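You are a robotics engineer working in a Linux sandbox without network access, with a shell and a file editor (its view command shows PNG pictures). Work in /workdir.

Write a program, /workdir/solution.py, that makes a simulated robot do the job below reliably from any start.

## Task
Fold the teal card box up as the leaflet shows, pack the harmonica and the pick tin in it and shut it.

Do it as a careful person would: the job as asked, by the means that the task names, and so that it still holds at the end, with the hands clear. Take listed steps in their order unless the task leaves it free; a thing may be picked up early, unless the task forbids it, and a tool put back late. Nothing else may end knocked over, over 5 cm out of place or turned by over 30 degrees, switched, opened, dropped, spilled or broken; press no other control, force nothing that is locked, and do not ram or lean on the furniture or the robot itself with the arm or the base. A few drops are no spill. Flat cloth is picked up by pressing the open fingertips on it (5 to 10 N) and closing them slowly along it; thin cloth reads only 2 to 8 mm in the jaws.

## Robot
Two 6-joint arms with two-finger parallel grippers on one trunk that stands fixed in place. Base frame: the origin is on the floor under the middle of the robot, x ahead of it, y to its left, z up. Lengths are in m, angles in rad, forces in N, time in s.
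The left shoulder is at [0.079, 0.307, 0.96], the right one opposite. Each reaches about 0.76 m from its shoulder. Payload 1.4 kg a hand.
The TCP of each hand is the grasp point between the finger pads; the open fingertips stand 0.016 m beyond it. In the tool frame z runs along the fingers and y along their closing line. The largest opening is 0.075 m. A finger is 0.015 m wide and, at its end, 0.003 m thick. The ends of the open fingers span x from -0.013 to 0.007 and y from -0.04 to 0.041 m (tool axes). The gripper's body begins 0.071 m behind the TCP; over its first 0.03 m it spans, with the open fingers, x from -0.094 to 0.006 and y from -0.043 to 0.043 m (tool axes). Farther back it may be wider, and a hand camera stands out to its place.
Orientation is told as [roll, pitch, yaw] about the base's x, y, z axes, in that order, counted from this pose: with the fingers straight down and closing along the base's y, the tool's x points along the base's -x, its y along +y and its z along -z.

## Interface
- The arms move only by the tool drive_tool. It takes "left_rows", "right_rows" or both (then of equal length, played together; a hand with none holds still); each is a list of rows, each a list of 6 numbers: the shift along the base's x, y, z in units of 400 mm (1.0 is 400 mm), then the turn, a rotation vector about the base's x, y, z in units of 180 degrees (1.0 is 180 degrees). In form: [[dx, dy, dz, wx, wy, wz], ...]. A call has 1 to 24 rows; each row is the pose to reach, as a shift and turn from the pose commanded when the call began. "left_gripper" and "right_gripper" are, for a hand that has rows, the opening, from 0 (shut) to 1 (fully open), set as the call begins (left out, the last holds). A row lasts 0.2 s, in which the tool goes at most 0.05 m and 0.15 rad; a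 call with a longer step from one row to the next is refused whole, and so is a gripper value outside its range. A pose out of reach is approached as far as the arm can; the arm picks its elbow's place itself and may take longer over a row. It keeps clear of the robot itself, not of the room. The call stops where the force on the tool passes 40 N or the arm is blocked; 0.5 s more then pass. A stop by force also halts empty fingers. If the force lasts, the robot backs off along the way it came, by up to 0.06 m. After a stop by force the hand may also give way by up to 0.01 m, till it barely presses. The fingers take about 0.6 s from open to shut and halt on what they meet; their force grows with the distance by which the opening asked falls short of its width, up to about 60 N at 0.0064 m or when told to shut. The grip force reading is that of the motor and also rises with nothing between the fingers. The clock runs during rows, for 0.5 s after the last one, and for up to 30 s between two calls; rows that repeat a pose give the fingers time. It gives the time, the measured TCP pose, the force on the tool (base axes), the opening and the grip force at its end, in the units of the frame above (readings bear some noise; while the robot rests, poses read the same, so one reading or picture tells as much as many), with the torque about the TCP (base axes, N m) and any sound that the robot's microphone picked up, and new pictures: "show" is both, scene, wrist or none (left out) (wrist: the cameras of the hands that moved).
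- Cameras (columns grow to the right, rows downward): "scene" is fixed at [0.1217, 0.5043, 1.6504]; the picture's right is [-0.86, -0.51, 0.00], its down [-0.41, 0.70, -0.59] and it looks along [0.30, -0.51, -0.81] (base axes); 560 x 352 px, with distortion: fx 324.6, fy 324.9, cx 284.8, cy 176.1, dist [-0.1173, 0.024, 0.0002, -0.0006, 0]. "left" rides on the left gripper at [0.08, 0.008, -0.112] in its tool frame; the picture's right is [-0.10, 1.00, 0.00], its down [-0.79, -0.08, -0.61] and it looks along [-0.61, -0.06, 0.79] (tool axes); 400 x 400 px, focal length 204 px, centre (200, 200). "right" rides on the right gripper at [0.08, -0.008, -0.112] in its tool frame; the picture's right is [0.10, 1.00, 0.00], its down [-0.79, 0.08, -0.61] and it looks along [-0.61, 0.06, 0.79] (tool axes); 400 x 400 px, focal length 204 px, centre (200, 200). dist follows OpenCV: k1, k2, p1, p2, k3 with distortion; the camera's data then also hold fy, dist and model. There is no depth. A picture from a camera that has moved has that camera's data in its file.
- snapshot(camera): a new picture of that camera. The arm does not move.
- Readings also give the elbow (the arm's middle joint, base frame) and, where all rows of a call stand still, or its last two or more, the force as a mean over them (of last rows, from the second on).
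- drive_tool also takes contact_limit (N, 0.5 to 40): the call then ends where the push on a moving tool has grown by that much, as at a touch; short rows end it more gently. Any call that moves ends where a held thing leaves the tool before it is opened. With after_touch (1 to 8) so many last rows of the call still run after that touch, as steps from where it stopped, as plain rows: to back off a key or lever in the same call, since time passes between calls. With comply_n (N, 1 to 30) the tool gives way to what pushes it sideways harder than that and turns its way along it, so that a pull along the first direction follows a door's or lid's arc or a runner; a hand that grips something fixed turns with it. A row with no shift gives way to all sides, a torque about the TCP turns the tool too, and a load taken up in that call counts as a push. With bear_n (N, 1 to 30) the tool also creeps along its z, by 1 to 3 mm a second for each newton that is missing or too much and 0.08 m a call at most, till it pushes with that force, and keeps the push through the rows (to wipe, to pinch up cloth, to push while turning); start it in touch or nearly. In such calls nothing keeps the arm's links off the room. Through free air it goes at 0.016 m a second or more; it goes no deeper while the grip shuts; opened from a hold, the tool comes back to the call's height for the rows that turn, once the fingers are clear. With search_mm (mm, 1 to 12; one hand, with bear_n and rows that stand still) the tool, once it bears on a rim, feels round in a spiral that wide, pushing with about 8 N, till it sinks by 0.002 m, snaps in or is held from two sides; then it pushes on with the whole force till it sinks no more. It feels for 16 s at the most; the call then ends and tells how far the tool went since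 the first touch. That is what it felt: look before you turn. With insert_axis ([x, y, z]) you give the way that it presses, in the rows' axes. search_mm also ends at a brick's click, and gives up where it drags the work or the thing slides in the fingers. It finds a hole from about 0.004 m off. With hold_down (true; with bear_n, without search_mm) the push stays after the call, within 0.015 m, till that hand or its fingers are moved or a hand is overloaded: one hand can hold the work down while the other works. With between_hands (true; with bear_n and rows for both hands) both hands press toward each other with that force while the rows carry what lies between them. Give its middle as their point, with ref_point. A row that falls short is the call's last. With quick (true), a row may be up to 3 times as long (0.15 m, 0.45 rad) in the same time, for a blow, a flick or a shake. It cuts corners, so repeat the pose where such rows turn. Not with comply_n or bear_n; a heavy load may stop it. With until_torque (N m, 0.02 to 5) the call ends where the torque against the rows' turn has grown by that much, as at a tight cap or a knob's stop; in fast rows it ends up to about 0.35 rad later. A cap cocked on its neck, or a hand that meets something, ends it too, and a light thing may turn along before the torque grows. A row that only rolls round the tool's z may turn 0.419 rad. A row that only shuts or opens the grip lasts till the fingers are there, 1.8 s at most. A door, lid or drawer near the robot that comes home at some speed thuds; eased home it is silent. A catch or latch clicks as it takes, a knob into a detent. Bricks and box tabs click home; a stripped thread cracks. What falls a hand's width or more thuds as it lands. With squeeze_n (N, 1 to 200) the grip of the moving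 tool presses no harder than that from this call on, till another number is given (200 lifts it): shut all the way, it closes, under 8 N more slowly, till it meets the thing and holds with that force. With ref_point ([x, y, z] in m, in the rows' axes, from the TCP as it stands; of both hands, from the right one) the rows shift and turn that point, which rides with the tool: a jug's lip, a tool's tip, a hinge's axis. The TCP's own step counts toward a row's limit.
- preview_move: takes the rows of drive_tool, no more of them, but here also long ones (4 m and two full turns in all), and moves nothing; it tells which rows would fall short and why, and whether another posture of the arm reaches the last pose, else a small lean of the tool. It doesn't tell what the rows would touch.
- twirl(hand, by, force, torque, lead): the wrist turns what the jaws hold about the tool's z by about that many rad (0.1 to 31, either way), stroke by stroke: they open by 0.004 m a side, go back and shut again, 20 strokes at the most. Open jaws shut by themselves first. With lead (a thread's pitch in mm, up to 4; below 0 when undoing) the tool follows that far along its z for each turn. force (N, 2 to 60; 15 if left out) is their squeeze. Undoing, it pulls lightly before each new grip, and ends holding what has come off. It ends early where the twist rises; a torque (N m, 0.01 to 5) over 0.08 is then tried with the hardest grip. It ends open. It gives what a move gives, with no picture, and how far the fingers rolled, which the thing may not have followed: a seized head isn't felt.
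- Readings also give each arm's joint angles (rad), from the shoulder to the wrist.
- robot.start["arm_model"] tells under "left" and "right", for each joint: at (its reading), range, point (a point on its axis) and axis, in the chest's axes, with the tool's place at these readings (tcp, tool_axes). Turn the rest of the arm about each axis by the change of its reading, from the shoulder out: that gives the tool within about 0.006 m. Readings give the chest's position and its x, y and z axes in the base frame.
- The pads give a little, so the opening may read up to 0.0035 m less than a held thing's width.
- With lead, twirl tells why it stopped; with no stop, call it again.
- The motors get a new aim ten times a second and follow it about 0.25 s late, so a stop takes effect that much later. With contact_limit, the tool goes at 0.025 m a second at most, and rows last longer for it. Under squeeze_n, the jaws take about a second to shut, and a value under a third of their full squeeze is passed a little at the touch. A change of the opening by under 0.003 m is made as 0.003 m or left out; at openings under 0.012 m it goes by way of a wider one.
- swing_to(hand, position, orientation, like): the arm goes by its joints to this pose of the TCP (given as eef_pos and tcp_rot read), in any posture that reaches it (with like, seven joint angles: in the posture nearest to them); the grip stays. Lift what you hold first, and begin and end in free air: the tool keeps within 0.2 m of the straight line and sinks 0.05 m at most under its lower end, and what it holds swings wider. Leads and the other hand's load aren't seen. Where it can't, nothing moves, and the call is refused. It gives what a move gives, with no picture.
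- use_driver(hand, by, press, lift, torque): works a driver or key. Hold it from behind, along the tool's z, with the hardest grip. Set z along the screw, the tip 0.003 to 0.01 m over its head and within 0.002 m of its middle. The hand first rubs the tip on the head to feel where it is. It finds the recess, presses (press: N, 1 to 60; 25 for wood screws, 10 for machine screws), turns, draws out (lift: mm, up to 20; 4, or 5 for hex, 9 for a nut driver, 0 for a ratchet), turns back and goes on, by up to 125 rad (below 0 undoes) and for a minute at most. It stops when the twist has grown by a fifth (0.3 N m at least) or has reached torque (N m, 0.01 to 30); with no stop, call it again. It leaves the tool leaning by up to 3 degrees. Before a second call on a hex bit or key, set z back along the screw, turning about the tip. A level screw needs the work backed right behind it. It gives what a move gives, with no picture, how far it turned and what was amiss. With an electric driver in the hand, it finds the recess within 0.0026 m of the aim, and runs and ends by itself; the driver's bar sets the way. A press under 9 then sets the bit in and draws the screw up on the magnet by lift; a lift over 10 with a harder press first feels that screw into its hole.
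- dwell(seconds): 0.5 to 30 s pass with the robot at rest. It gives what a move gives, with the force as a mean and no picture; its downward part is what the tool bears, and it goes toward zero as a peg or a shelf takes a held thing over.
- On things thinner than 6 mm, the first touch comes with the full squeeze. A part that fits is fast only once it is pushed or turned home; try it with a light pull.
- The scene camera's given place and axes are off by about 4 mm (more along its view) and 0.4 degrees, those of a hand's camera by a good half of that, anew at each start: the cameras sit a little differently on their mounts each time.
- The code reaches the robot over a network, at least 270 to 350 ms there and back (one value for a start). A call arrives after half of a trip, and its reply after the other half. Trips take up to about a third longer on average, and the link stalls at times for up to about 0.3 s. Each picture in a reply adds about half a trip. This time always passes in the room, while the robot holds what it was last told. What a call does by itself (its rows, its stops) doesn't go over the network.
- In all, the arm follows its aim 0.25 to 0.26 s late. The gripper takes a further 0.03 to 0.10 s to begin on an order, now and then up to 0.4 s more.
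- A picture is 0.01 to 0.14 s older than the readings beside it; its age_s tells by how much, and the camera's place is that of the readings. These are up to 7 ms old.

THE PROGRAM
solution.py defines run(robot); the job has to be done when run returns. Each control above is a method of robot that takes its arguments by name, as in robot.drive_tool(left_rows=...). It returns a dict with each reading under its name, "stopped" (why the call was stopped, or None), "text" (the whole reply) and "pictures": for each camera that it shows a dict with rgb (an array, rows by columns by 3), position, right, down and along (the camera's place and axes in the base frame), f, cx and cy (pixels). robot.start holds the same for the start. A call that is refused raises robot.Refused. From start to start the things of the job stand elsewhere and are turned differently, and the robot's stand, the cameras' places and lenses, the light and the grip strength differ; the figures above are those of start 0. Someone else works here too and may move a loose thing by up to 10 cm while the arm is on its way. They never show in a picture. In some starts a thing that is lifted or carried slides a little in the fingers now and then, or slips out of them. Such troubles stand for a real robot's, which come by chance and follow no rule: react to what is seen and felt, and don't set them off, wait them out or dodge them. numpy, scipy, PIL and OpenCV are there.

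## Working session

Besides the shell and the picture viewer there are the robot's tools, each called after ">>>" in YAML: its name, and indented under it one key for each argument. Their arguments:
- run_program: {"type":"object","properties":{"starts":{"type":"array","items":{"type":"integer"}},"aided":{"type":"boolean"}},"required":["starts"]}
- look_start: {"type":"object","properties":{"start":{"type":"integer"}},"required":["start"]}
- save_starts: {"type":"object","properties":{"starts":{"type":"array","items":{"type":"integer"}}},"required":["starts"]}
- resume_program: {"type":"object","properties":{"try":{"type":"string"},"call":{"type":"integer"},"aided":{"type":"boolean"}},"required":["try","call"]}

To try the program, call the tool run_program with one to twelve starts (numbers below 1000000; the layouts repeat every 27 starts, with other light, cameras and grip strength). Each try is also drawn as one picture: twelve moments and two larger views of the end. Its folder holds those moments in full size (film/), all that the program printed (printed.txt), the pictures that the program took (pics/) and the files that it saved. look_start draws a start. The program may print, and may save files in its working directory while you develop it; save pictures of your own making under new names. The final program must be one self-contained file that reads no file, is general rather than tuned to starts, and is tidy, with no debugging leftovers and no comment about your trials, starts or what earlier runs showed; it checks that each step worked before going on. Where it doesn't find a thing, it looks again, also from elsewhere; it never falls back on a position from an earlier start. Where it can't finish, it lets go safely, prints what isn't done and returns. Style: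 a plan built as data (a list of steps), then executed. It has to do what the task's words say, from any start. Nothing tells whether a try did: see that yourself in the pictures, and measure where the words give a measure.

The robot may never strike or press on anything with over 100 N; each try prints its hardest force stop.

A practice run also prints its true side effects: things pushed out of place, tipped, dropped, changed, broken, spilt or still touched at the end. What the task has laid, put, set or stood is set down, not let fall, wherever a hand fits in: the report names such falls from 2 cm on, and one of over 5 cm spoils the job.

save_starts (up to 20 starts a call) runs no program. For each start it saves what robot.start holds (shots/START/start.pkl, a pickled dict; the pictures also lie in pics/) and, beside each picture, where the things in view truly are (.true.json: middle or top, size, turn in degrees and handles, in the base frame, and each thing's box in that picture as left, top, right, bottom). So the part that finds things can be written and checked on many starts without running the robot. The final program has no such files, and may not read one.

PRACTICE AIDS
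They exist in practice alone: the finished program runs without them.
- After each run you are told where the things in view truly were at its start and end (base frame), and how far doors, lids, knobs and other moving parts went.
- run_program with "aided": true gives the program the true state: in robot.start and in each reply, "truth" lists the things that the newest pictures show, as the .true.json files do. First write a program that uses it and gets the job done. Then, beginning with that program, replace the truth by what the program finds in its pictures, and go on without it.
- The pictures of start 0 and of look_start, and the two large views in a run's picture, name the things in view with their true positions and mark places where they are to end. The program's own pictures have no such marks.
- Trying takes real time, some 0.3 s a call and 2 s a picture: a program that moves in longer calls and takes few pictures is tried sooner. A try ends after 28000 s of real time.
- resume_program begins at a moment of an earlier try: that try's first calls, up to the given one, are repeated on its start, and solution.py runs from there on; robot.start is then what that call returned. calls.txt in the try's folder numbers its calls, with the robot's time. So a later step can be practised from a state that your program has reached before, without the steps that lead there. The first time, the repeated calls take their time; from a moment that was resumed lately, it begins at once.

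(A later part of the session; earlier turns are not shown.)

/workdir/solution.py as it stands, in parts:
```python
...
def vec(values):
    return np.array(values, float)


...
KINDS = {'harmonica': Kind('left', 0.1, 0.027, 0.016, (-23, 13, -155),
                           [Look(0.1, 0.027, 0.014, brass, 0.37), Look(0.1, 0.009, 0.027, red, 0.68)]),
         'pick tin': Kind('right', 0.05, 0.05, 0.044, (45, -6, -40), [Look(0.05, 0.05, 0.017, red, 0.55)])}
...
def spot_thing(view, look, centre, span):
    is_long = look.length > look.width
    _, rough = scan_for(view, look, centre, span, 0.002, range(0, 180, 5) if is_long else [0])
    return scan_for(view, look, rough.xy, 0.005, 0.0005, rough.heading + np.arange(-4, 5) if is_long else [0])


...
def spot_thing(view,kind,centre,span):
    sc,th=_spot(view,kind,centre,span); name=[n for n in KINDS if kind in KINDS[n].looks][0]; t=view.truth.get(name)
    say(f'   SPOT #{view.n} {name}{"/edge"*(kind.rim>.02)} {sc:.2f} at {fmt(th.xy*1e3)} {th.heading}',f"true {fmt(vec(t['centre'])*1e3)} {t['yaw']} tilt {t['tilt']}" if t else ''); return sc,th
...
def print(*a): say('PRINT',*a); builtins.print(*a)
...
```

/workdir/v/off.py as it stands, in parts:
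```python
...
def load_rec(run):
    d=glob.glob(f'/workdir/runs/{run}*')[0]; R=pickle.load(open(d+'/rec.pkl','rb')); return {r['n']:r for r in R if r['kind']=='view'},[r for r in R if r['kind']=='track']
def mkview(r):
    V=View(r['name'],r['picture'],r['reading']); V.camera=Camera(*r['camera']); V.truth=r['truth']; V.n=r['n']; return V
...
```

```bash
cd /workdir; cat v/p1_arms.py; cat v/p2_card.py
```

```text
"""Folds the teal card box as its leaflet shows, packs the harmonica and the pick tin, and shuts it.

The box frame has its origin on the table under the middle of the box's base, X toward its right
side and Y toward its lid. The steps give their ways in that frame, in mm, degrees and N. All else
is in the robot's base frame, in m and rad.
"""
import re
from collections import namedtuple
from contextlib import suppress
from functools import partial

import cv2
import numpy as np
from scipy.ndimage import map_coordinates
from scipy.optimize import least_squares
from scipy.spatial.transform import Rotation

TABLE = 0.75
HANDS = ('left', 'right')
SIDE = {'left': -1, 'right': 1}
OTHER = {'left': 'right', 'right': 'left'}


class Hitch(Exception):
    """A step could not be carried through."""


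# ---------------------------------------------------------------- geometry

def vec(values):
    return np.array(values, float)


def norm(v):
    return np.linalg.norm(v, axis=-1)


def unit(v):
    v = vec(v)
    return v / (norm(v)[..., None] + 1e-12)


def cos_sin(degrees):
    return np.cos(np.radians(degrees)), np.sin(np.radians(degrees))


def wrap(angle, period=360):
    return (angle + period / 2) % period - period / 2


def turn(rotation_vector):
    return cv2.Rodrigues(vec(rotation_vector))[0]


def turn_of(rot):
    return Rotation.from_matrix(rot).as_rotvec()


def rot_x(degrees):
    return turn([np.radians(degrees), 0, 0])


def rot_y(degrees):
    return turn([0, np.radians(degrees), 0])


def rot_z(degrees):
    return turn([0, 0, np.radians(degrees)])


def leaning(toward, degrees):
    """The turn that tips the vertical toward a level direction."""
    return turn(unit([-toward[1], toward[0], 0]) * np.radians(degrees))


# ---------------------------------------------------------------- arms

JOINTS = [0, 1, 3, 4, 5, 6]
STIFFNESS = vec([80, 75, 75, 10.5, 10.3, 10.3])  # N m per rad
EASY_POSTURE = vec([0, 0.3, 1.6, 1.2, 1.57, 0])
LEAST_ELBOW_BEND = 0.72
MAX_OPENING = 0.075
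DOWN = np.diag([-1.0, 1, -1])
TIP = vec([-0.002, 0, 0.016])
NO_FORCE = np.zeros(3)

# `spot`, a point in the tool's axes, is to be at `point` and to push with `force`.
Pose = namedtuple('Pose', 'point rot force spot', defaults=(NO_FORCE, TIP))


def fingertip(opening):
    """The tip of one finger at an opening from 0 to 1, whose sign picks the finger."""
    return TIP + [0, opening * MAX_OPENING / 2, 0]


def about(pose, spot):
    """The same pose, told by another spot of the tool."""
    return pose._replace(point=pose.point + pose.rot @ (spot - pose.spot), spot=spot)


def between(a, b, share):
    a = about(a, b.spot)
    rot = turn(turn_of(b.rot @ a.rot.T) * share) @ a.rot
    return Pose(a.point + (b.point - a.point) * share, rot, a.force + (b.force - a.force) * share, b.spot)


def rows_needed(a, b, step, turn_step):
    push = norm(b.force - a.force)
    shift = max(norm(about(a, spot).point - about(b, spot).point) for spot in (b.spot, np.zeros(3)))
    angle = norm(turn_of(b.rot @ a.rot.T))
    return max(1, int(np.ceil(max((shift + push * 0.004) / step, (angle + push * 0.02) / turn_step))))


def read_pose(reading, hand):
    rot = Rotation.from_euler('xyz', reading[hand + '_tcp_rot']).as_matrix() @ DOWN
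    return Pose(vec(reading[hand + '_eef_pos']), rot, spot=np.zeros(3))


def read_joints(reading, hand):
    return vec(reading[hand + '_joint angles'])[JOINTS]


class Arm:
    """One arm's kinematics, and what calibration has found out about it."""

    def __init__(self, model, chest):
        self.at = vec(model['at'])[JOINTS]
        self.low, self.high = (vec(model['range'])[JOINTS] + [0.03, -0.03]).T
        self.low[2] = LEAST_ELBOW_BEND
        self.pivots = vec(model['point'])[JOINTS] + chest
        self.axes = unit(model['axis'])[JOINTS]
        self.tcp = vec(model['tcp']) + chest
        self.tool = Rotation.from_matrix(vec(model['tool_axes']).T).as_matrix()
        self.offset = np.zeros(6)  # true joint angles less their readings
        self.mount = np.zeros(3)  # the hand camera's true place less the given one

    def forward(self, joints, spot=np.zeros(3)):
        """The place of a spot of the tool, the tool's axes, and their Jacobian."""
        rot, shift, axes, pivots = np.eye(3), np.zeros(3), [], []
        for axis, pivot, angle in zip(self.axes, self.pivots, joints - self.at):
            axes.append(rot @ axis)
            pivots.append(rot @ pivot + shift)
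            local = turn(axis * angle)
            rot, shift = rot @ local, shift + rot @ (pivot - local @ pivot)
        point = rot @ (self.tcp + self.tool @ spot) + shift
        return point, rot @ self.tool, np.r_[np.cross(axes, point - vec(pivots)).T, vec(axes).T]

    def solve(self, pose, joints=EASY_POSTURE):
        """Joint readings for a true pose, and by how much they miss it. The turn gives way first."""
        weight = vec([1, 1, 1, 0.04, 0.04, 0.04])
        for _ in range(80):
            point, rot, jacobian = self.forward(joints + self.offset, pose.spot)
            error = np.r_[pose.point - point, turn_of(pose.rot @ rot.T)] * weight
            jacobian *= weight[:, None]
            for _ in range(3):
                step = np.linalg.solve(jacobian.T @ jacobian + 1e-5 * np.eye(6), jacobian.T @ error)
                blocked = ((joints <= self.low) & (step < 0)) | ((joints >= self.high) & (step > 0))
                if not blocked.any():
                    break
                jacobian[:, blocked] = 0
            if abs(step).max() < 2e-4:
                break
            joints = np.clip(joints + step * min(1, 0.25 / abs(step).max()), self.low, self.high)
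        return joints, norm(error)

    def commands(self, poses, joints):
        """The TCP poses to command for true poses: they lead the soft joints by the force wanted."""
        result = []
        for pose in poses:
            joints, _ = self.solve(pose, np.clip(joints, self.low, self.high))
            lead = self.forward(joints, pose.spot)[2][:3].T @ pose.force / STIFFNESS
            point, rot, _ = self.forward(np.clip(joints + lead, self.low, self.high))
            result.append(Pose(point, rot, spot=np.zeros(3)))
        return result

    def correction(self, joints, offset):
        """The turn and shift from where the hand is read to where it is."""
        (point, rot, _), (true_point, true_rot, _) = self.forward(joints), self.forward(joints + offset)
        change = true_rot @ rot.T
        return change, true_point - change @ point


class Hands:
    """Moves both hands along ways given by true poses."""

    def __init__(self, robot):
        self.robot, self.reading = robot, robot.start
        chest = vec(robot.start['chest position'])
        self.arm = {hand: Arm(robot.start['arm_model'][hand], chest) for hand in HANDS}
        self.command = {hand: read_pose(self.reading, hand) for hand in HANDS}
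        self.aim = dict(self.command)
        self.adrift = set(HANDS)  # hands whose commanded pose is not known exactly
        self.clicks = 0

    def call(self, control, **arguments):
        self.reading = {**self.reading, **getattr(self.robot, control)(**arguments)}
        self.clicks += sum(line.count('click') for line in self.reading['text'].split('\n') if 'heard' in line)
        return self.reading

    def width(self, hand):
        return self.reading[hand + '_width']

    def true_pose(self, hand, spot=TIP, reading=None):
        reading = reading or self.reading
        arm, pose = self.arm[hand], read_pose(reading, hand)
        change, shift = arm.correction(read_joints(reading, hand), arm.offset)
        return about(pose._replace(point=change @ pose.point + shift, rot=change @ pose.rot), spot)

    def swing(self, hand, pose):
        """Goes to a pose through free air; tells whether the robot would."""
        command, = self.arm[hand].commands([pose], EASY_POSTURE)
        angles = Rotation.from_matrix(command.rot @ DOWN).as_euler('xyz')
        try:
            self.call('swing_to', hand=hand, position=command.point.tolist(), orientation=angles.tolist())
        except self.robot.Refused:
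            return False
        self.command[hand], self.aim[hand] = command, pose
        self.adrift.discard(hand)
        if self.reading['stopped']:
            self.lose_track()
        return not self.reading['stopped']

    def lose_track(self, hands=HANDS):
        self.command.update({hand: read_pose(self.reading, hand) for hand in hands})

    def move(self, ways, grips=None, step=0.03, hold=0, carrying=False):
        """Takes each hand straight from pose to pose of its way, the hands keeping pace."""
        rows = {hand: [] for hand in ways}
        for index in range(max(map(len, ways.values()))):
            goals = {hand: way[min(index, len(way) - 1)] for hand, way in ways.items()}
            count = max(rows_needed(self.aim[hand], goal, step, 0.135) for hand, goal in goals.items())
            for hand, goal in goals.items():
                rows[hand] += [between(self.aim[hand], goal, (k + 1) / count) for k in range(count)]
            self.aim.update(goals)
        rows = {hand: poses + poses[-1:] * hold for hand, poses in rows.items()}
        options = {hand + '_gripper': float(opening) for hand, opening in (grips or {}).items()}
        rest = self.drive(rows, options)
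        if rest and not carrying:
            rest = self.drive({hand: rows.get(hand, [self.aim[hand]] * rest)[-rest:] for hand in HANDS}, options)
        if rest:
            self.aim = {hand: self.true_pose(hand) for hand in HANDS}
            raise Hitch(self.reading['stopped'] or 'a hand could not get there')

    def drive(self, rows, options):
        """Sends rows of true poses; returns how many of them a stop has left undone."""
        commands = {hand: self.arm[hand].commands(poses, read_joints(self.reading, hand))
                    for hand, poses in rows.items()}
        total = len(next(iter(rows.values())))
        queue, last = [], dict(self.command)
        for index in range(total):
            count = max(rows_needed(last[hand], commands[hand][index], 0.049, 0.148) for hand in rows)
            for k in range(count):
                queue.append((index, {hand: between(last[hand], commands[hand][index], (k + 1) / count)
                                      for hand in rows}))
            last = queue[-1][1]
        for first in range(0, len(queue), 23):
            batch = queue[first:first + 23]
            arguments = dict(options)
            for hand in rows:
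                start = self.command[hand]
                arguments[hand + '_rows'] = [
                    np.r_[(row[hand].point - start.point) / 0.4, turn_of(row[hand].rot @ start.rot.T) / np.pi].tolist()
                    for _, row in batch]
            reply = self.call('drive_tool', **arguments)
            self.command.update(batch[-1][1])
            short = 'hand out of reach' in reply['text']
            if reply['stopped'] or short:
                self.lose_track(HANDS if reply['stopped'] else rows)
                self.adrift.update(rows if short else ())
                row = re.search(r'(?:stopped in|the arm can:) row (\d+)', reply['text'])
                return total - batch[min(int(row[1]), len(batch)) - 1 if row else 0][0]
        return 0

    def grip(self, grips, hold=3):
        self.move({hand: [self.aim[hand]] for hand in grips}, grips, hold=hold)

    def steer(self, directions, most=10, beyond=np.inf):
        """Pushes harder or softer along directions until the hands are level with their aims."""
        for _ in range(4):
            ways = {}
            for hand, direction in directions.items():
                aim = self.aim[hand]
                short = (aim.point - self.true_pose(hand, aim.spot).point) @ direction
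                if not -beyond < short < 0.0012:
                    along = direction @ self.arm[hand].forward(read_joints(self.reading, hand), aim.spot)[2][:3]
                    force = aim.force + direction * 0.9 * short / (along @ (along / STIFFNESS))
                    ways[hand] = [aim._replace(force=force * min(1, most / norm(force)))]
            if not ways:
                break
            self.move(ways, hold=1)

    def settle(self, *hands):
        """Lets the next move start from where the fingertips have got to."""
        for hand in hands:
            self.aim[hand] = about(self.aim[hand], TIP)._replace(point=self.true_pose(hand).point)

    def risen(self, hand, height=0.08):
        """The way that eases a hand's push and takes it straight up."""
        pose = about(self.aim[hand], TIP)._replace(force=NO_FORCE)
        return [pose, pose._replace(point=np.r_[pose.point[:2], max(pose.point[2], TABLE + height)])]


# ---------------------------------------------------------------- the card box

THICKNESS = 0.0016
Panel = namedtuple('Panel', 'parent crease axis outline')


def mirrored(outline):
    return [(-x, y) for x, y in outline[::-1]]


def across(half):
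    return half + mirrored(half)


SIDE_WALL = [(86.5, -53.3), (134, -53.3), (134, 53.3), (86.5, 53.3)]
FRONT_EAR = [(89, -53.3), (89, -111.6), (122.3, -111.6), (132.2, -92), (132.2, -53.3)]
BACK_EAR = [(89, 53.3), (131.8, 53.3), (131.8, 87.4), (122.1, 106.5), (89, 106.5)]
WING = [(82, 108), (90, 110), (99.5, 117.9), (109.4, 130.7), (120.8, 151.8), (120.8, 184.2), (82, 200.2)]
PANELS = {
    'base': Panel(None, (0, 0), (1, 0), across([(86.5, -56.5), (86.5, 56.7)])),
    'right side': Panel('base', (86.5, 0), (0, -1), SIDE_WALL),
    'left side': Panel('base', (-86.5, 0), (0, 1), mirrored(SIDE_WALL)),
    'right front ear': Panel('right side', (110, -53.3), (-1, 0), FRONT_EAR),
    'left front ear': Panel('left side', (-110, -53.3), (-1, 0), mirrored(FRONT_EAR)),
    'right back ear': Panel('right side', (110, 53.3), (1, 0), BACK_EAR),
    'left back ear': Panel('left side', (-110, 53.3), (1, 0), mirrored(BACK_EAR)),
    'front wall': Panel('base', (0, -56.5), (-1, 0), across([(87, -103.8), (87, -56.5)])),
    'wall top': Panel('front wall', (0, -103.8), (-1, 0), across([(84.5, -110.5), (84.5, -103.8)])),
    'inner wall': Panel('wall top', (0, -110.5), (-1, 0), across([(81.5, -155.5), (84.4, -110.5)])),
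    'back wall': Panel('base', (0, 56.7), (1, 0), across([(87, 56.7), (87, 103.6)])),
    'lid': Panel('back wall', (0, 103.6), (1, 0), across([(83, 103.6), (83, 206.8)])),
    'lid flap': Panel('lid', (0, 206.8), (1, 0), across([(77.3, 206.8), (65.6, 245.2)])),
    'right lid wing': Panel('lid', (82, 155), (0, -1), WING),
    'left lid wing': Panel('lid', (-82, 155), (0, 1), mirrored(WING)),
}
NAMES = list(PANELS)
BLANK_MIDDLE = vec([0, 0.044, 0])

# The box's state is a vector: x, y, yaw, and then the angle of each panel's crease.
SLOT = {name: 2 + index for index, name in enumerate(NAMES) if index}
LOCKED = {'left side': 89, 'right side': 89, 'left front ear': 90, 'right front ear': 90,
          'front wall': 89.5, 'wall top': 87, 'inner wall': 92}


def flat_blank(x, y, yaw):
    return np.r_[x, y, yaw, np.zeros(len(SLOT))]


def refolded(state, angles):
    state = state.copy()
    for panel, angle in angles.items():
        state[SLOT[panel]] = np.radians(angle)
    return state


def is_standing(state):
    """Whether the front wall stands upright, which it only does with the inner wall locked."""
    return state[SLOT['front wall']] > np.radians(80)


def panel_frames(state):
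    """The turn and shift of each panel from its place in the flat blank."""
    rots, shifts = [turn([0, 0, state[2]])], [vec([state[0], state[1], TABLE + THICKNESS / 2])]
    for name in NAMES[1:]:
        panel = PANELS[name]
        parent, crease = NAMES.index(panel.parent), vec([*panel.crease, 0]) / 1000
        local = turn(vec([*panel.axis, 0]) * state[SLOT[name]])
        rots.append(rots[parent] @ local)
        shifts.append(shifts[parent] + rots[parent] @ (crease - local @ crease))
    return vec(rots), vec(shifts)


def placed(frames, points, owners):
    return np.einsum('nij,nj->ni', frames[0][owners], points) + frames[1][owners]


def sample_edges():
    """Points along all panels' outlines, their outward normals, their panels, and the panels' bounds."""
    points, normals, owners, bounds = [], [], [], []
    for index, name in enumerate(NAMES):
        outline, lines = vec(PANELS[name].outline) / 1000, []
        for a, b in zip(outline, np.roll(outline, -1, 0)):
            normal = unit([b[1] - a[1], a[0] - b[0]])
            lines.append([*normal, normal @ a])
            for x, y in np.linspace(a, b, max(1, int(norm(b - a) / 0.004)) + 2)[1:-1]:
                if name == 'inner wall' and normal[1] < -0.99:
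                    y = -0.1574 if 0.032 < abs(x) < 0.064 else -0.1544  # the two tabs
                points.append([x, y, 0])
                normals.append([*normal, 0])
                owners.append(index)
        bounds.append(vec(lines))
    return vec(points), vec(normals), np.array(owners), bounds


EDGE, EDGE_NORMAL, EDGE_OWNER, BOUNDS = sample_edges()


def cast(frames, origin, rays):
    """The distance along each ray to each panel, infinite where it misses."""
    distances = np.full((len(rays), len(NAMES)), np.inf)
    for index, (rot, shift, bounds) in enumerate(zip(*frames, BOUNDS)):
        start, local = (origin - shift) @ rot, rays @ rot
        length = -start[2] / np.where(abs(local[:, 2]) < 1e-9, 1e-9, local[:, 2])
        inside = ((start[:2] + local[:, :2] * length[:, None]) @ bounds[:, :2].T < bounds[:, 2] + 3e-4).all(1)
        distances[inside & (length > 0), index] = length[inside & (length > 0)]
    return distances
```

```bash
cd /workdir; cat > v/h7.py <<'EOF'
exec(open('/workdir/v/off.py').read())
V,_=load_rec('097')
for n,c in((246,(.459,.307)),(248,(.459,.307)),(255,(.375,.02))):
    v=mkview(V[n])
    print(n,[(round(float(s),2),np.round(t.xy*1e3),t.heading) for s,t in (spot_thing(v,l,vec(c),.12) for l in KINDS['harmonica'].looks)])
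EOF
python3 v/h7.py; cat v/p[1-6]_*.py > solution.py; python3 -m py_compile solution.py; wc solution.py; python3 -c "
print(sorted({s%27 for s in (108,110,112,114,116,117,119,121,122,126,129,132)}))
print([(s,s%27) for s in range(135,162)])"
```

```text
246 [(0.21, array([470., 320.]), np.int64(130)), (1.15, array([459., 314.]), np.int64(129))]
248 [(0.18, array([453., 308.]), np.int64(128)), (1.11, array([458., 313.]), np.int64(129))]
255 [(0.25, array([370.,  18.]), np.int64(104)), (0.89, array([376.,  22.]), np.int64(117))]
 1639  9926 80440 solution.py
[0, 2, 4, 6, 8, 9, 11, 13, 14, 18, 21, 24]
[(135, 0), (136, 1), (137, 2), (138, 3), (139, 4), (140, 5), (141, 6), (142, 7), (143, 8), (144, 9), (145, 10), (146, 11), (147, 12), (148, 13), (149, 14), (150, 15), (151, 16), (152, 17), (153, 18), (154, 19), (155, 20), (156, 21), (157, 22), (158, 23), (159, 24), (160, 25), (161, 26)]
```

>>> run_program:
  starts: [136,138,140,142,145,147,150,151,152,154,155,157]

```text
start 136: the program ran to its end; ended at 645 s after 307 calls; force stops 0; side effects: none; picture: runs/103_start136/film.png
truly, at the start (base frame, m): teal card box middle [0.473, 0.001, 0.751], turned -74.0 degrees; harmonica middle [0.522, 0.278, 0.76], turned -6.0 degrees; teal card box inside top [0.475, 0.001, 0.753], turned -74.0 degrees; pick tin middle [0.536, -0.256, 0.759], turned -69.0 degrees; teal card box left front ear middle [0.364, 0.084, 0.751], turned to -0.0 degrees (shut 90.0, open 0.0); teal card box left side middle [0.443, 0.107, 0.751], turned to -0.0 degrees (shut 90.0, open 0.0); teal card box inner wall middle [0.345, -0.036, 0.751], turned to -0.0 degrees (shut 90.0, open 0.0); teal card box wall top middle [0.37, -0.029, 0.751], turned to -0.0 degrees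 (shut 90.0, open 0.0); teal card box front wall middle [0.396, -0.021, 0.751], turned to -0.0 degrees (shut 90.0, open 0.0); teal card box left back ear middle [0.52, 0.129, 0.751], turned to 0.0 degrees (shut 90.0, open 0.0); teal card box back wall middle [0.551, 0.023, 0.751], turned to -0.0 degrees (shut 90.0, open 0.0); teal card box right front ear middle [0.424, -0.128, 0.751], turned to -0.0 degrees (shut 90.0, open 0.0); teal card box left lid wing middle [0.598, 0.139, 0.751], turned to 0.0 degrees (shut 90.0, open 0.0); teal card box right side middle [0.504, -0.105, 0.751], turned to -0.0 degrees (shut 90.0, open 0.0); teal card box lid middle [0.623, 0.044, 0.751], turned to -0.0 degrees (shut 90.0, open 0.0); teal card box right back ear middle [0.58, -0.083, 0.751], turned to 0.0 degrees (shut 90.0, open 0.0)
truly, at the end (base frame, m): teal card box wall top middle [0.391, -0.075, 0.799], turned to 85.9 degrees (shut 90.0, open 0.0); teal card box front wall middle [0.391, -0.079, 0.775], turned to 89.4 degrees (shut 90.0, open 0.0); teal card box lid flap middle [0.392, -0.067, 0.777], turned to 85.9 degrees (shut 90.0, open 0.0); teal card box inner wall middle [0.391, -0.072, 0.776], turned to 93.2 degrees (shut 90.0, open 0.0); teal card box lid middle [0.392, -0.015, 0.797], turned to 93.8 degrees (shut 90.0, open 0.0); teal card box back wall middle [0.393, 0.036, 0.775], turned to 87.4 degrees (shut 90.0, open 0.0); teal card box right side middle [0.479, -0.023, 0.775], turned to 89.4 degrees (shut 90.0, open 0.0); teal card box left side middle [0.305, -0.021, 0.775], turned to 89.4 degrees (shut 90.0, open 0.0); box leaflet middle [0.856, -0.025, 0.883], turned -83.0 degrees; orange t-shirt middle [0.734, 0.369, 0.784], its own corners (two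 of the hem, then the upper outer ends) [[0.814, 0.374, 0.751], [0.743, 0.361, 0.751], [0.681, 0.464, 0.751], [0.788, 0.308, 0.751]], the middle of its top edge [0.654, 0.381, 0.76], 17% lying open; red plug middle [0.612, -0.441, 0.757], turned 90.0 degrees
truly, parts that move: teal card box left front ear turns from 90 (shut) to 0 (open) degrees: -0 at the start, -22.2 to 149.2 on the way, 89.6 at the end; teal card box left side turns from 90 (shut) to 0 (open) degrees: -0 at the start, -0 to 144.1 on the way, 89.4 at the end; teal card box inner wall turns from 90 (shut) to 0 (open) degrees: -0 at the start, -0 to 110.1 on the way, 93.2 at the end; teal card box wall top turns from 90 (shut) to 0 (open) degrees: -0 at the start, -0.1 to 98.4 on the way, 85.9 at the end; teal card box front wall turns from 90 (shut) to 0 (open) degrees: -0 at the start, -0 to 92.3 on the way, 89.4 at the end; teal card box left back ear turns from 90 (shut) to 0 (open) degrees: 0 at the start, -22.2 to 149.1 on the way, 89.4 at the end; teal card box back wall turns from 90 (shut) to 0 (open) degrees: -0 at the start, -0.5 to 90.5 on the way, 87.4 at the end; teal card box right front ear turns from 90 (shut) to 0 (open) degrees: -0 at the start, -17.7 to 145.9 on the way, 89.6 at the end
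The box is folded, packed and shut.

start 138: the program ran to its end; ended at 623 s after 292 calls; force stops 0; side effects: none; picture: runs/103_start138/film.png
truly, at the start (base frame, m): teal card box middle [0.485, -0.059, 0.751], turned -90.0 degrees; harmonica middle [0.492, 0.273, 0.76], turned 141.0 degrees; teal card box inside top [0.487, -0.059, 0.753], turned -90.0 degrees; pick tin middle [0.522, -0.254, 0.759], turned -83.0 degrees; teal card box left front ear middle [0.403, 0.052, 0.751], turned to -0.0 degrees (shut 90.0, open 0.0); teal card box inner wall middle [0.351, -0.058, 0.751], turned to -0.0 degrees (shut 90.0, open 0.0); teal card box wall top middle [0.378, -0.058, 0.751], turned to -0.0 degrees (shut 90.0, open 0.0); teal card box left side middle [0.486, 0.051, 0.751], turned to -0.0 degrees (shut 90.0, open 0.0); teal card box front wall middle [0.405, -0.058, 0.751], turned to -0.0 degrees (shut 90.0, open 0.0); teal card box left back ear middle [0.565, 0.051, 0.751], turned to 0.0 degrees (shut 90.0, open 0.0); teal card box right front ear middle [0.402, -0.168, 0.751], turned to -0.0 degrees (shut 90.0, open 0.0); teal card box back wall middle [0.565, -0.059, 0.751], turned to -0.0 degrees (shut 90.0, open 0.0); teal card box right side middle [0.484, -0.169, 0.751], turned to -0.0 degrees (shut 90.0, open 0.0); teal card box left lid wing middle [0.644, 0.039, 0.751], turned to 0.0 degrees (shut 90.0, open 0.0); teal card box lid middle [0.64, -0.06, 0.751], turned to -0.0 degrees (shut 90.0, open 0.0); red plug middle [0.612, -0.483, 0.757], turned 90.0 degrees
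truly, at the end (base frame, m): teal card box wall top middle [0.386, -0.084, 0.799], turned to 86.6 degrees (shut 90.0, open 0.0); teal card box front wall middle [0.386, -0.088, 0.775], turned to 89.4 degrees (shut 90.0, open 0.0); teal card box lid flap middle [0.386, -0.076, 0.777], turned to 85.8 degrees (shut 90.0, open 0.0); teal card box inner wall middle [0.386, -0.081, 0.776], turned to 92.5 degrees (shut 90.0, open 0.0); teal card box lid middle [0.385, -0.024, 0.797], turned to 93.8 degrees (shut 90.0, open 0.0); teal card box back wall middle [0.385, 0.027, 0.775], turned to 87.4 degrees (shut 90.0, open 0.0); teal card box right side middle [0.472, -0.03, 0.775], turned to 89.4 degrees (shut 90.0, open 0.0); teal card box left side middle [0.299, -0.032, 0.775], turned to 89.4 degrees (shut 90.0, open 0.0); red plug middle [0.612, -0.441, 0.757], turned 90.0 degrees; orange t-shirt middle [0.735, 0.369, 0.784], its own corners (two of the hem, then the upper outer ends) [[0.814, 0.373, 0.751], [0.744, 0.361, 0.751], [0.681, 0.464, 0.751], [0.788, 0.307, 0.751]], the middle of its top edge [0.654, 0.381, 0.76], 17% lying open
truly, parts that move: teal card box left front ear turns from 90 (shut) to 0 (open) degrees: -0 at the start, -24.8 to 148.7 on the way, 89.6 at the end; teal card box inner wall turns from 90 (shut) to 0 (open) degrees: -0 at the start, -0 to 110.9 on the way, 92.5 at the end; teal card box wall top turns from 90 (shut) to 0 (open) degrees: -0 at the start, -0.1 to 97.4 on the way, 86.6 at the end; teal card box left side turns from 90 (shut) to 0 (open) degrees: -0 at the start, -0.1 to 145.1 on the way, 89.4 at the end; teal card box front wall turns from 90 (shut) to 0 (open) degrees: -0 at the start, -0 to 91.5 on the way, 89.4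 at the end; teal card box left back ear turns from 90 (shut) to 0 (open) degrees: 0 at the start, -24.8 to 149.6 on the way, 89.4 at the end; teal card box right front ear turns from 90 (shut) to 0 (open) degrees: -0 at the start, -25.4 to 148.9 on the way, 89.6 at the end; teal card box back wall turns from 90 (shut) to 0 (open) degrees: -0 at the start, -0.6 to 90.5 on the way, 87.4 at the end
The box is folded, packed and shut.

start 140: the program ran to its end; ended at 651 s after 305 calls; force stops 0; side effects: none; picture: runs/103_start140/film.png
truly, at the start (base frame, m): teal card box middle [0.468, 0.054, 0.751], turned -102.0 degrees; harmonica middle [0.468, 0.341, 0.76], turned 11.0 degrees; teal card box inside top [0.469, 0.054, 0.753], turned -102.0 degrees; pick tin middle [0.517, -0.163, 0.759], turned -116.0 degrees; green plug middle [0.612, -0.424, 0.757], turned 90.0 degrees; red plug middle [0.612, -0.383, 0.757], turned 90.0 degrees; green plug middle [0.612, -0.466, 0.757], turned 90.0 degrees; red plug middle [0.612, -0.341, 0.757], turned 90.0 degrees; teal card box left front ear middle [0.41, 0.178, 0.751], turned to -0.0 degrees (shut 90.0, open 0.0); teal card box right front ear middle [0.364, -0.037, 0.751], turned to -0.0 degrees (shut 90.0, open 0.0)
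truly, at the end (base frame, m): teal card box wall top middle [0.394, -0.074, 0.799], turned to 88.3 degrees (shut 90.0, open 0.0); teal card box front wall middle [0.394, -0.078, 0.775], turned to 89.4 degrees (shut 90.0, open 0.0); teal card box inner wall middle [0.394, -0.07, 0.776], turned to 90.9 degrees (shut 90.0, open 0.0); teal card box lid flap middle [0.394, -0.066, 0.776], turned to 85.3 degrees (shut 90.0, open 0.0); teal card box lid middle [0.394, -0.014, 0.797], turned to 94.3 degrees (shut 90.0, open 0.0); teal card box back wall middle [0.394, 0.037, 0.775], turned to 87.4 degrees (shut 90.0, open 0.0); teal card box right side middle [0.481, -0.021, 0.775], turned to 89.6 degrees (shut 90.0, open 0.0); teal card box left side middle [0.307, -0.02, 0.775], turned to 89.5 degrees (shut 90.0, open 0.0); red plug middle [0.612, -0.341, 0.757], turned 90.0 degrees
truly, parts that move: teal card box left front ear turns from 90 (shut) to 0 (open) degrees: -0 at the start, -17.3 to 148.8 on the way, 89.6 at the end; teal card box right front ear turns from 90 (shut) to 0 (open) degrees: -0 at the start, -17.8 to 145.6 on the way, 89.6 at the end; teal card box left side turns from 90 (shut) to 0 (open) degrees: -0 at the start, -0 to 142.4 on the way, 89.5 at the end; teal card box front wall turns from 90 (shut) to 0 (open) degrees: -0 at the start, -0 to 92.3 on the way, 89.4 at the end; teal card box wall top turns from 90 (shut) to 0 (open) degrees: -0 at the start, -0.1 to 98.5 on the way, 88.3 at the end; teal card box inner wall turns from 90 (shut) to 0 (open) degrees: -0 at the start, -0 to 108.1 on the way, 90.9 at the end; teal card box left back ear turns from 90 (shut) to 0 (open) degrees: 0 at the start, -17.3 to 150.3 on the way, 89.4 at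 the end; teal card box back wall turns from 90 (shut) to 0 (open) degrees: -0 at the start, -0.7 to 90.5 on the way, 87.4 at the end
The box is folded, packed and shut.

start 142: the program ran to its end; ended at 673 s after 319 calls; force stops 1, the hardest at 40 N; side effects: none; picture: runs/103_start142/film.png
truly, at the start (base frame, m): teal card box middle [0.435, -0.025, 0.751], turned -65.0 degrees; harmonica middle [0.367, 0.22, 0.76], turned 78.0 degrees; teal card box inside top [0.437, -0.025, 0.753], turned -65.0 degrees; pick tin middle [0.408, -0.298, 0.759], turned -80.0 degrees; teal card box right front ear middle [0.407, -0.16, 0.751], turned to -0.0 degrees (shut 90.0, open 0.0); teal card box inner wall middle [0.314, -0.082, 0.751], turned to -0.0 degrees (shut 90.0, open 0.0); teal card box wall top middle [0.338, -0.071, 0.751], turned to -0.0 degrees (shut 90.0, open 0.0); teal card box front wall middle [0.362, -0.059, 0.751], turned to -0.0 degrees (shut 90.0, open 0.0); teal card box left front ear middle [0.314, 0.04, 0.751], turned to -0.0 degrees (shut 90.0, open 0.0); teal card box right side middle [0.482, -0.125, 0.751], turned to -0.0 degrees (shut 90.0, open 0.0); teal card box left side middle [0.389, 0.075, 0.751], turned to -0.0 degrees (shut 90.0, open 0.0); teal card box left back ear middle [0.461, 0.108, 0.751], turned to 0.0 degrees (shut 90.0, open 0.0); teal card box right back ear middle [0.554, -0.091, 0.751], turned to 0.0 degrees (shut 90.0, open 0.0); teal card box back wall middle [0.508, 0.009, 0.751], turned to -0.0 degrees (shut 90.0, open 0.0); teal card box left lid wing middle [0.536, 0.131, 0.751], turned to 0.0 degrees (shut 90.0, open 0.0); teal card box right lid wing middle [0.62, -0.048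, 0.751], turned to 0.0 degrees (shut 90.0, open 0.0)
truly, at the end (base frame, m): teal card box wall top middle [0.387, -0.076, 0.799], turned to 86.5 degrees (shut 90.0, open 0.0); teal card box front wall middle [0.386, -0.08, 0.775], turned to 89.4 degrees (shut 90.0, open 0.0); teal card box lid flap middle [0.387, -0.068, 0.777], turned to 85.8 degrees (shut 90.0, open 0.0); teal card box inner wall middle [0.387, -0.072, 0.776], turned to 92.7 degrees (shut 90.0, open 0.0); teal card box lid middle [0.388, -0.016, 0.797], turned to 93.8 degrees (shut 90.0, open 0.0); teal card box back wall middle [0.39, 0.035, 0.775], turned to 87.4 degrees (shut 90.0, open 0.0); teal card box right side middle [0.475, -0.026, 0.775], turned to 89.5 degrees (shut 90.0, open 0.0); teal card box left side middle [0.302, -0.02, 0.775], turned to 89.5 degrees (shut 90.0, open 0.0); orange t-shirt middle [0.635, 0.319, 0.784], its own corners (two of the hem, then the upper outer ends) [[0.714, 0.323, 0.751], [0.644, 0.311, 0.751], [0.581, 0.414, 0.751], [0.688, 0.257, 0.751]], the middle of its top edge [0.554, 0.331, 0.76], 17% lying open; box leaflet middle [0.754, -0.181, 0.883], turned -104.0 degrees
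truly, parts that move: teal card box right front ear turns from 90 (shut) to 0 (open) degrees: -0 at the start, -32.3 to 146.9 on the way, 89.6 at the end; teal card box inner wall turns from 90 (shut) to 0 (open) degrees: -0 at the start, -0 to 110.8 on the way, 92.7 at the end; teal card box wall top turns from 90 (shut) to 0 (open) degrees: -0 at the start, -0.1 to 90 on the way, 86.5 at the end; teal card box front wall turns from 90 (shut) to 0 (open) degrees: -0 at the start, -0.1 to 91.7 on the way, 89.4 at the end; teal card box left front ear turns from 90 (shut) to 0 (open) degrees: -0 at the start, -23.3 to 148.9 on the way, 89.6 at the end; teal card box right side turns from 90 (shut) to 0 (open) degrees: -0 at the start, -0.1 to 147.8 on the way, 89.5 at the end; teal card box left side turns from 90 (shut) to 0 (open) degrees: -0 at the start, -0 to 144.5 on the way, 89.5 at the end; teal card box left back ear turns from 90 (shut) to 0 (open) degrees: 0 at the start, -23.3 to 149.1 on the way, 89.4 at the end
The box is folded, packed and shut.

start 145: the program ran to its end; ended at 613 s after 284 calls; force stops 0; side effects: none; picture: runs/103_start145/film.png
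truly, at the start (base frame, m): teal card box middle [0.359, 0.052, 0.751], turned -68.0 degrees; harmonica middle [0.432, 0.291, 0.76], turned -129.0 degrees; teal card box inside top [0.361, 0.052, 0.753], turned -68.0 degrees; pick tin middle [0.408, -0.26, 0.759], turned -81.0 degrees; teal card box right front ear middle [0.325, -0.081, 0.751], turned to -0.0 degrees (shut 90.0, open 0.0); teal card box inner wall middle [0.236, 0.001, 0.751], turned to -0.0 degrees (shut 90.0, open 0.0); teal card box wall top middle [0.26, 0.011, 0.751], turned to -0.0 degrees (shut 90.0, open 0.0); teal card box front wall middle [0.285, 0.021, 0.751], turned to -0.0 degrees (shut 90.0, open 0.0); teal card box right side middle [0.401, -0.05, 0.751], turned to -0.0 degrees (shut 90.0, open 0.0); teal card box left front ear middle [0.241, 0.122, 0.751], turned to -0.0 degrees (shut 90.0, open 0.0); teal card box right back ear middle [0.475, -0.019, 0.751], turned to 0.0 degrees (shut 90.0, open 0.0); teal card box left side middle [0.317, 0.154, 0.751], turned to -0.0 degrees (shut 90.0, open 0.0); teal card box back wall middle [0.433, 0.082, 0.751], turned to -0.0 degrees (shut 90.0, open 0.0); teal card box left back ear middle [0.391, 0.184, 0.751], turned to 0.0 degrees (shut 90.0, open 0.0); teal card box right lid wing middle [0.543, 0.021, 0.751], turned to 0.0 degrees (shut 90.0, open 0.0); teal card box lid middle [0.503, 0.111, 0.751], turned to -0.0 degrees (shut 90.0, open 0.0)
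truly, at the end (base frame, m): teal card box wall top middle [0.37, -0.074, 0.799], turned to 86.5 degrees (shut 90.0, open 0.0); teal card box front wall middle [0.37, -0.077, 0.775], turned to 89.4 degrees (shut 90.0, open 0.0); teal card box lid flap middle [0.37, -0.066, 0.777], turned to 86.0 degrees (shut 90.0, open 0.0); teal card box inner wall middle [0.37, -0.07, 0.776], turned to 92.6 degrees (shut 90.0, open 0.0); teal card box lid middle [0.37, -0.013, 0.798], turned to 93.7 degrees (shut 90.0, open 0.0); teal card box back wall middle [0.369, 0.037, 0.775], turned to 87.4 degrees (shut 90.0, open 0.0); teal card box right side middle [0.456, -0.019, 0.775], turned to 89.5 degrees (shut 90.0, open 0.0); teal card box left side middle [0.283, -0.021, 0.775], turned to 89.4 degrees (shut 90.0, open 0.0); box leaflet middle [0.774, 0.021, 0.883], turned -90.0 degrees; orange t-shirt middle [0.635, 0.369, 0.784], its own corners (two of the hem, then the upper outer ends) [[0.714, 0.373, 0.751], [0.644, 0.361, 0.751], [0.581, 0.464, 0.751], [0.688, 0.307, 0.751]], the middle of its top edge [0.554, 0.381, 0.76], 17% lying open
truly, parts that move: teal card box right front ear turns from 90 (shut) to 0 (open) degrees: -0 at the start, -23.9 to 149.2 on the way, 89.6 at the end; teal card box inner wall turns from 90 (shut) to 0 (open) degrees: -0 at the start, -0 to 108.4 on the way, 92.6 at the end; teal card box wall top turns from 90 (shut) to 0 (open) degrees: -0 at the start, -0 to 91.9 on the way, 86.5 at the end; teal card box front wall turns from 90 (shut) to 0 (open) degrees: -0 at the start, -0 to 91.7 on the way, 89.4 at the end; teal card box right side turns from 90 (shut) to 0 (open) degrees: -0 at the start, -0 to 144.8 on the way, 89.5 at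 the end; teal card box left front ear turns from 90 (shut) to 0 (open) degrees: -0 at the start, -24.3 to 148.8 on the way, 89.6 at the end; teal card box right back ear turns from 90 (shut) to 0 (open) degrees: 0 at the start, -23.9 to 149.3 on the way, 89.4 at the end; teal card box left side turns from 90 (shut) to 0 (open) degrees: -0 at the start, -0 to 144.9 on the way, 89.4 at the end
The box is folded, packed and shut.

start 147: the program ran to its end; ended at 613 s after 296 calls; force stops 0; side effects: none; picture: runs/103_start147/film.png
truly, at the start (base frame, m): teal card box middle [0.479, 0.043, 0.751], turned -84.0 degrees; harmonica middle [0.532, 0.288, 0.76], turned 143.0 degrees; teal card box inside top [0.481, 0.043, 0.753], turned -84.0 degrees; pick tin middle [0.535, -0.269, 0.759], turned -92.0 degrees; teal card box right front ear middle [0.408, -0.075, 0.751], turned to -0.0 degrees (shut 90.0, open 0.0); teal card box inner wall middle [0.346, 0.03, 0.751], turned to -0.0 degrees (shut 90.0, open 0.0); teal card box wall top middle [0.373, 0.032, 0.751], turned to -0.0 degrees (shut 90.0, open 0.0); teal card box front wall middle [0.399, 0.035, 0.751], turned to -0.0 degrees (shut 90.0, open 0.0); teal card box right side middle [0.49, -0.066, 0.751], turned to -0.0 degrees (shut 90.0, open 0.0); teal card box right back ear middle [0.57, -0.058, 0.751], turned to 0.0 degrees (shut 90.0, open 0.0); teal card box left front ear middle [0.386, 0.144, 0.751], turned to -0.0 degrees (shut 90.0, open 0.0); teal card box back wall middle [0.559, 0.051, 0.751], turned to -0.0 degrees (shut 90.0, open 0.0); teal card box left side middle [0.468, 0.153, 0.751], turned to -0.0 degrees (shut 90.0, open 0.0); teal card box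 right lid wing middle [0.646, -0.039, 0.751], turned to 0.0 degrees (shut 90.0, open 0.0); teal card box left back ear middle [0.547, 0.161, 0.751], turned to 0.0 degrees (shut 90.0, open 0.0); teal card box lid middle [0.634, 0.059, 0.751], turned to -0.0 degrees (shut 90.0, open 0.0)
truly, at the end (base frame, m): teal card box wall top middle [0.389, -0.082, 0.799], turned to 88.0 degrees (shut 90.0, open 0.0); teal card box lid flap middle [0.389, -0.074, 0.778], turned to 86.1 degrees (shut 90.0, open 0.0); teal card box front wall middle [0.389, -0.086, 0.775], turned to 89.4 degrees (shut 90.0, open 0.0); teal card box inner wall middle [0.389, -0.078, 0.776], turned to 91.1 degrees (shut 90.0, open 0.0); teal card box lid middle [0.387, -0.022, 0.798], turned to 93.5 degrees (shut 90.0, open 0.0); teal card box back wall middle [0.385, 0.029, 0.775], turned to 87.4 degrees (shut 90.0, open 0.0); teal card box right side middle [0.474, -0.026, 0.775], turned to 89.4 degrees (shut 90.0, open 0.0); teal card box left side middle [0.3, -0.032, 0.775], turned to 89.4 degrees (shut 90.0, open 0.0); orange t-shirt middle [0.734, 0.369, 0.784], its own corners (two of the hem, then the upper outer ends) [[0.814, 0.374, 0.751], [0.743, 0.361, 0.751], [0.681, 0.464, 0.751], [0.788, 0.308, 0.751]], the middle of its top edge [0.654, 0.381, 0.76], 17% lying open
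truly, parts that move: teal card box right front ear turns from 90 (shut) to 0 (open) degrees: -0 at the start, -20.1 to 148.6 on the way, 89.6 at the end; teal card box inner wall turns from 90 (shut) to 0 (open) degrees: -0 at the start, -0 to 106.5 on the way, 91.1 at the end; teal card box wall top turns from 90 (shut) to 0 (open) degrees: -0 at the start, -0.1 to 98.6 on the way, 88 at the end; teal card box front wall turns from 90 (shut) to 0 (open) degrees: -0 at the start, -0 to 92.3 on the way, 89.4 at the end; teal card box right side turns from 90 (shut) to 0 (open) degrees: -0 at the start, -0 to 143.3 on the way, 89.4 at the end; teal card box right back ear turns from 90 (shut) to 0 (open) degrees: 0 at the start, -20 to 148.6 on the way, 89.4 at the end; teal card box left front ear turns from 90 (shut) to 0 (open) degrees: -0 at the start, -21.9 to 147.8 on the way, 89.6 at the end; teal card box back wall turns from 90 (shut) to 0 (open) degrees: -0 at the start, -0.6 to 90.5 on the way, 87.4 at the end
The box is folded, packed and shut.

start 150: the program ran to its end; ended at 721 s after 332 calls; force stops 0; side effects: none; picture: runs/103_start150/film.png
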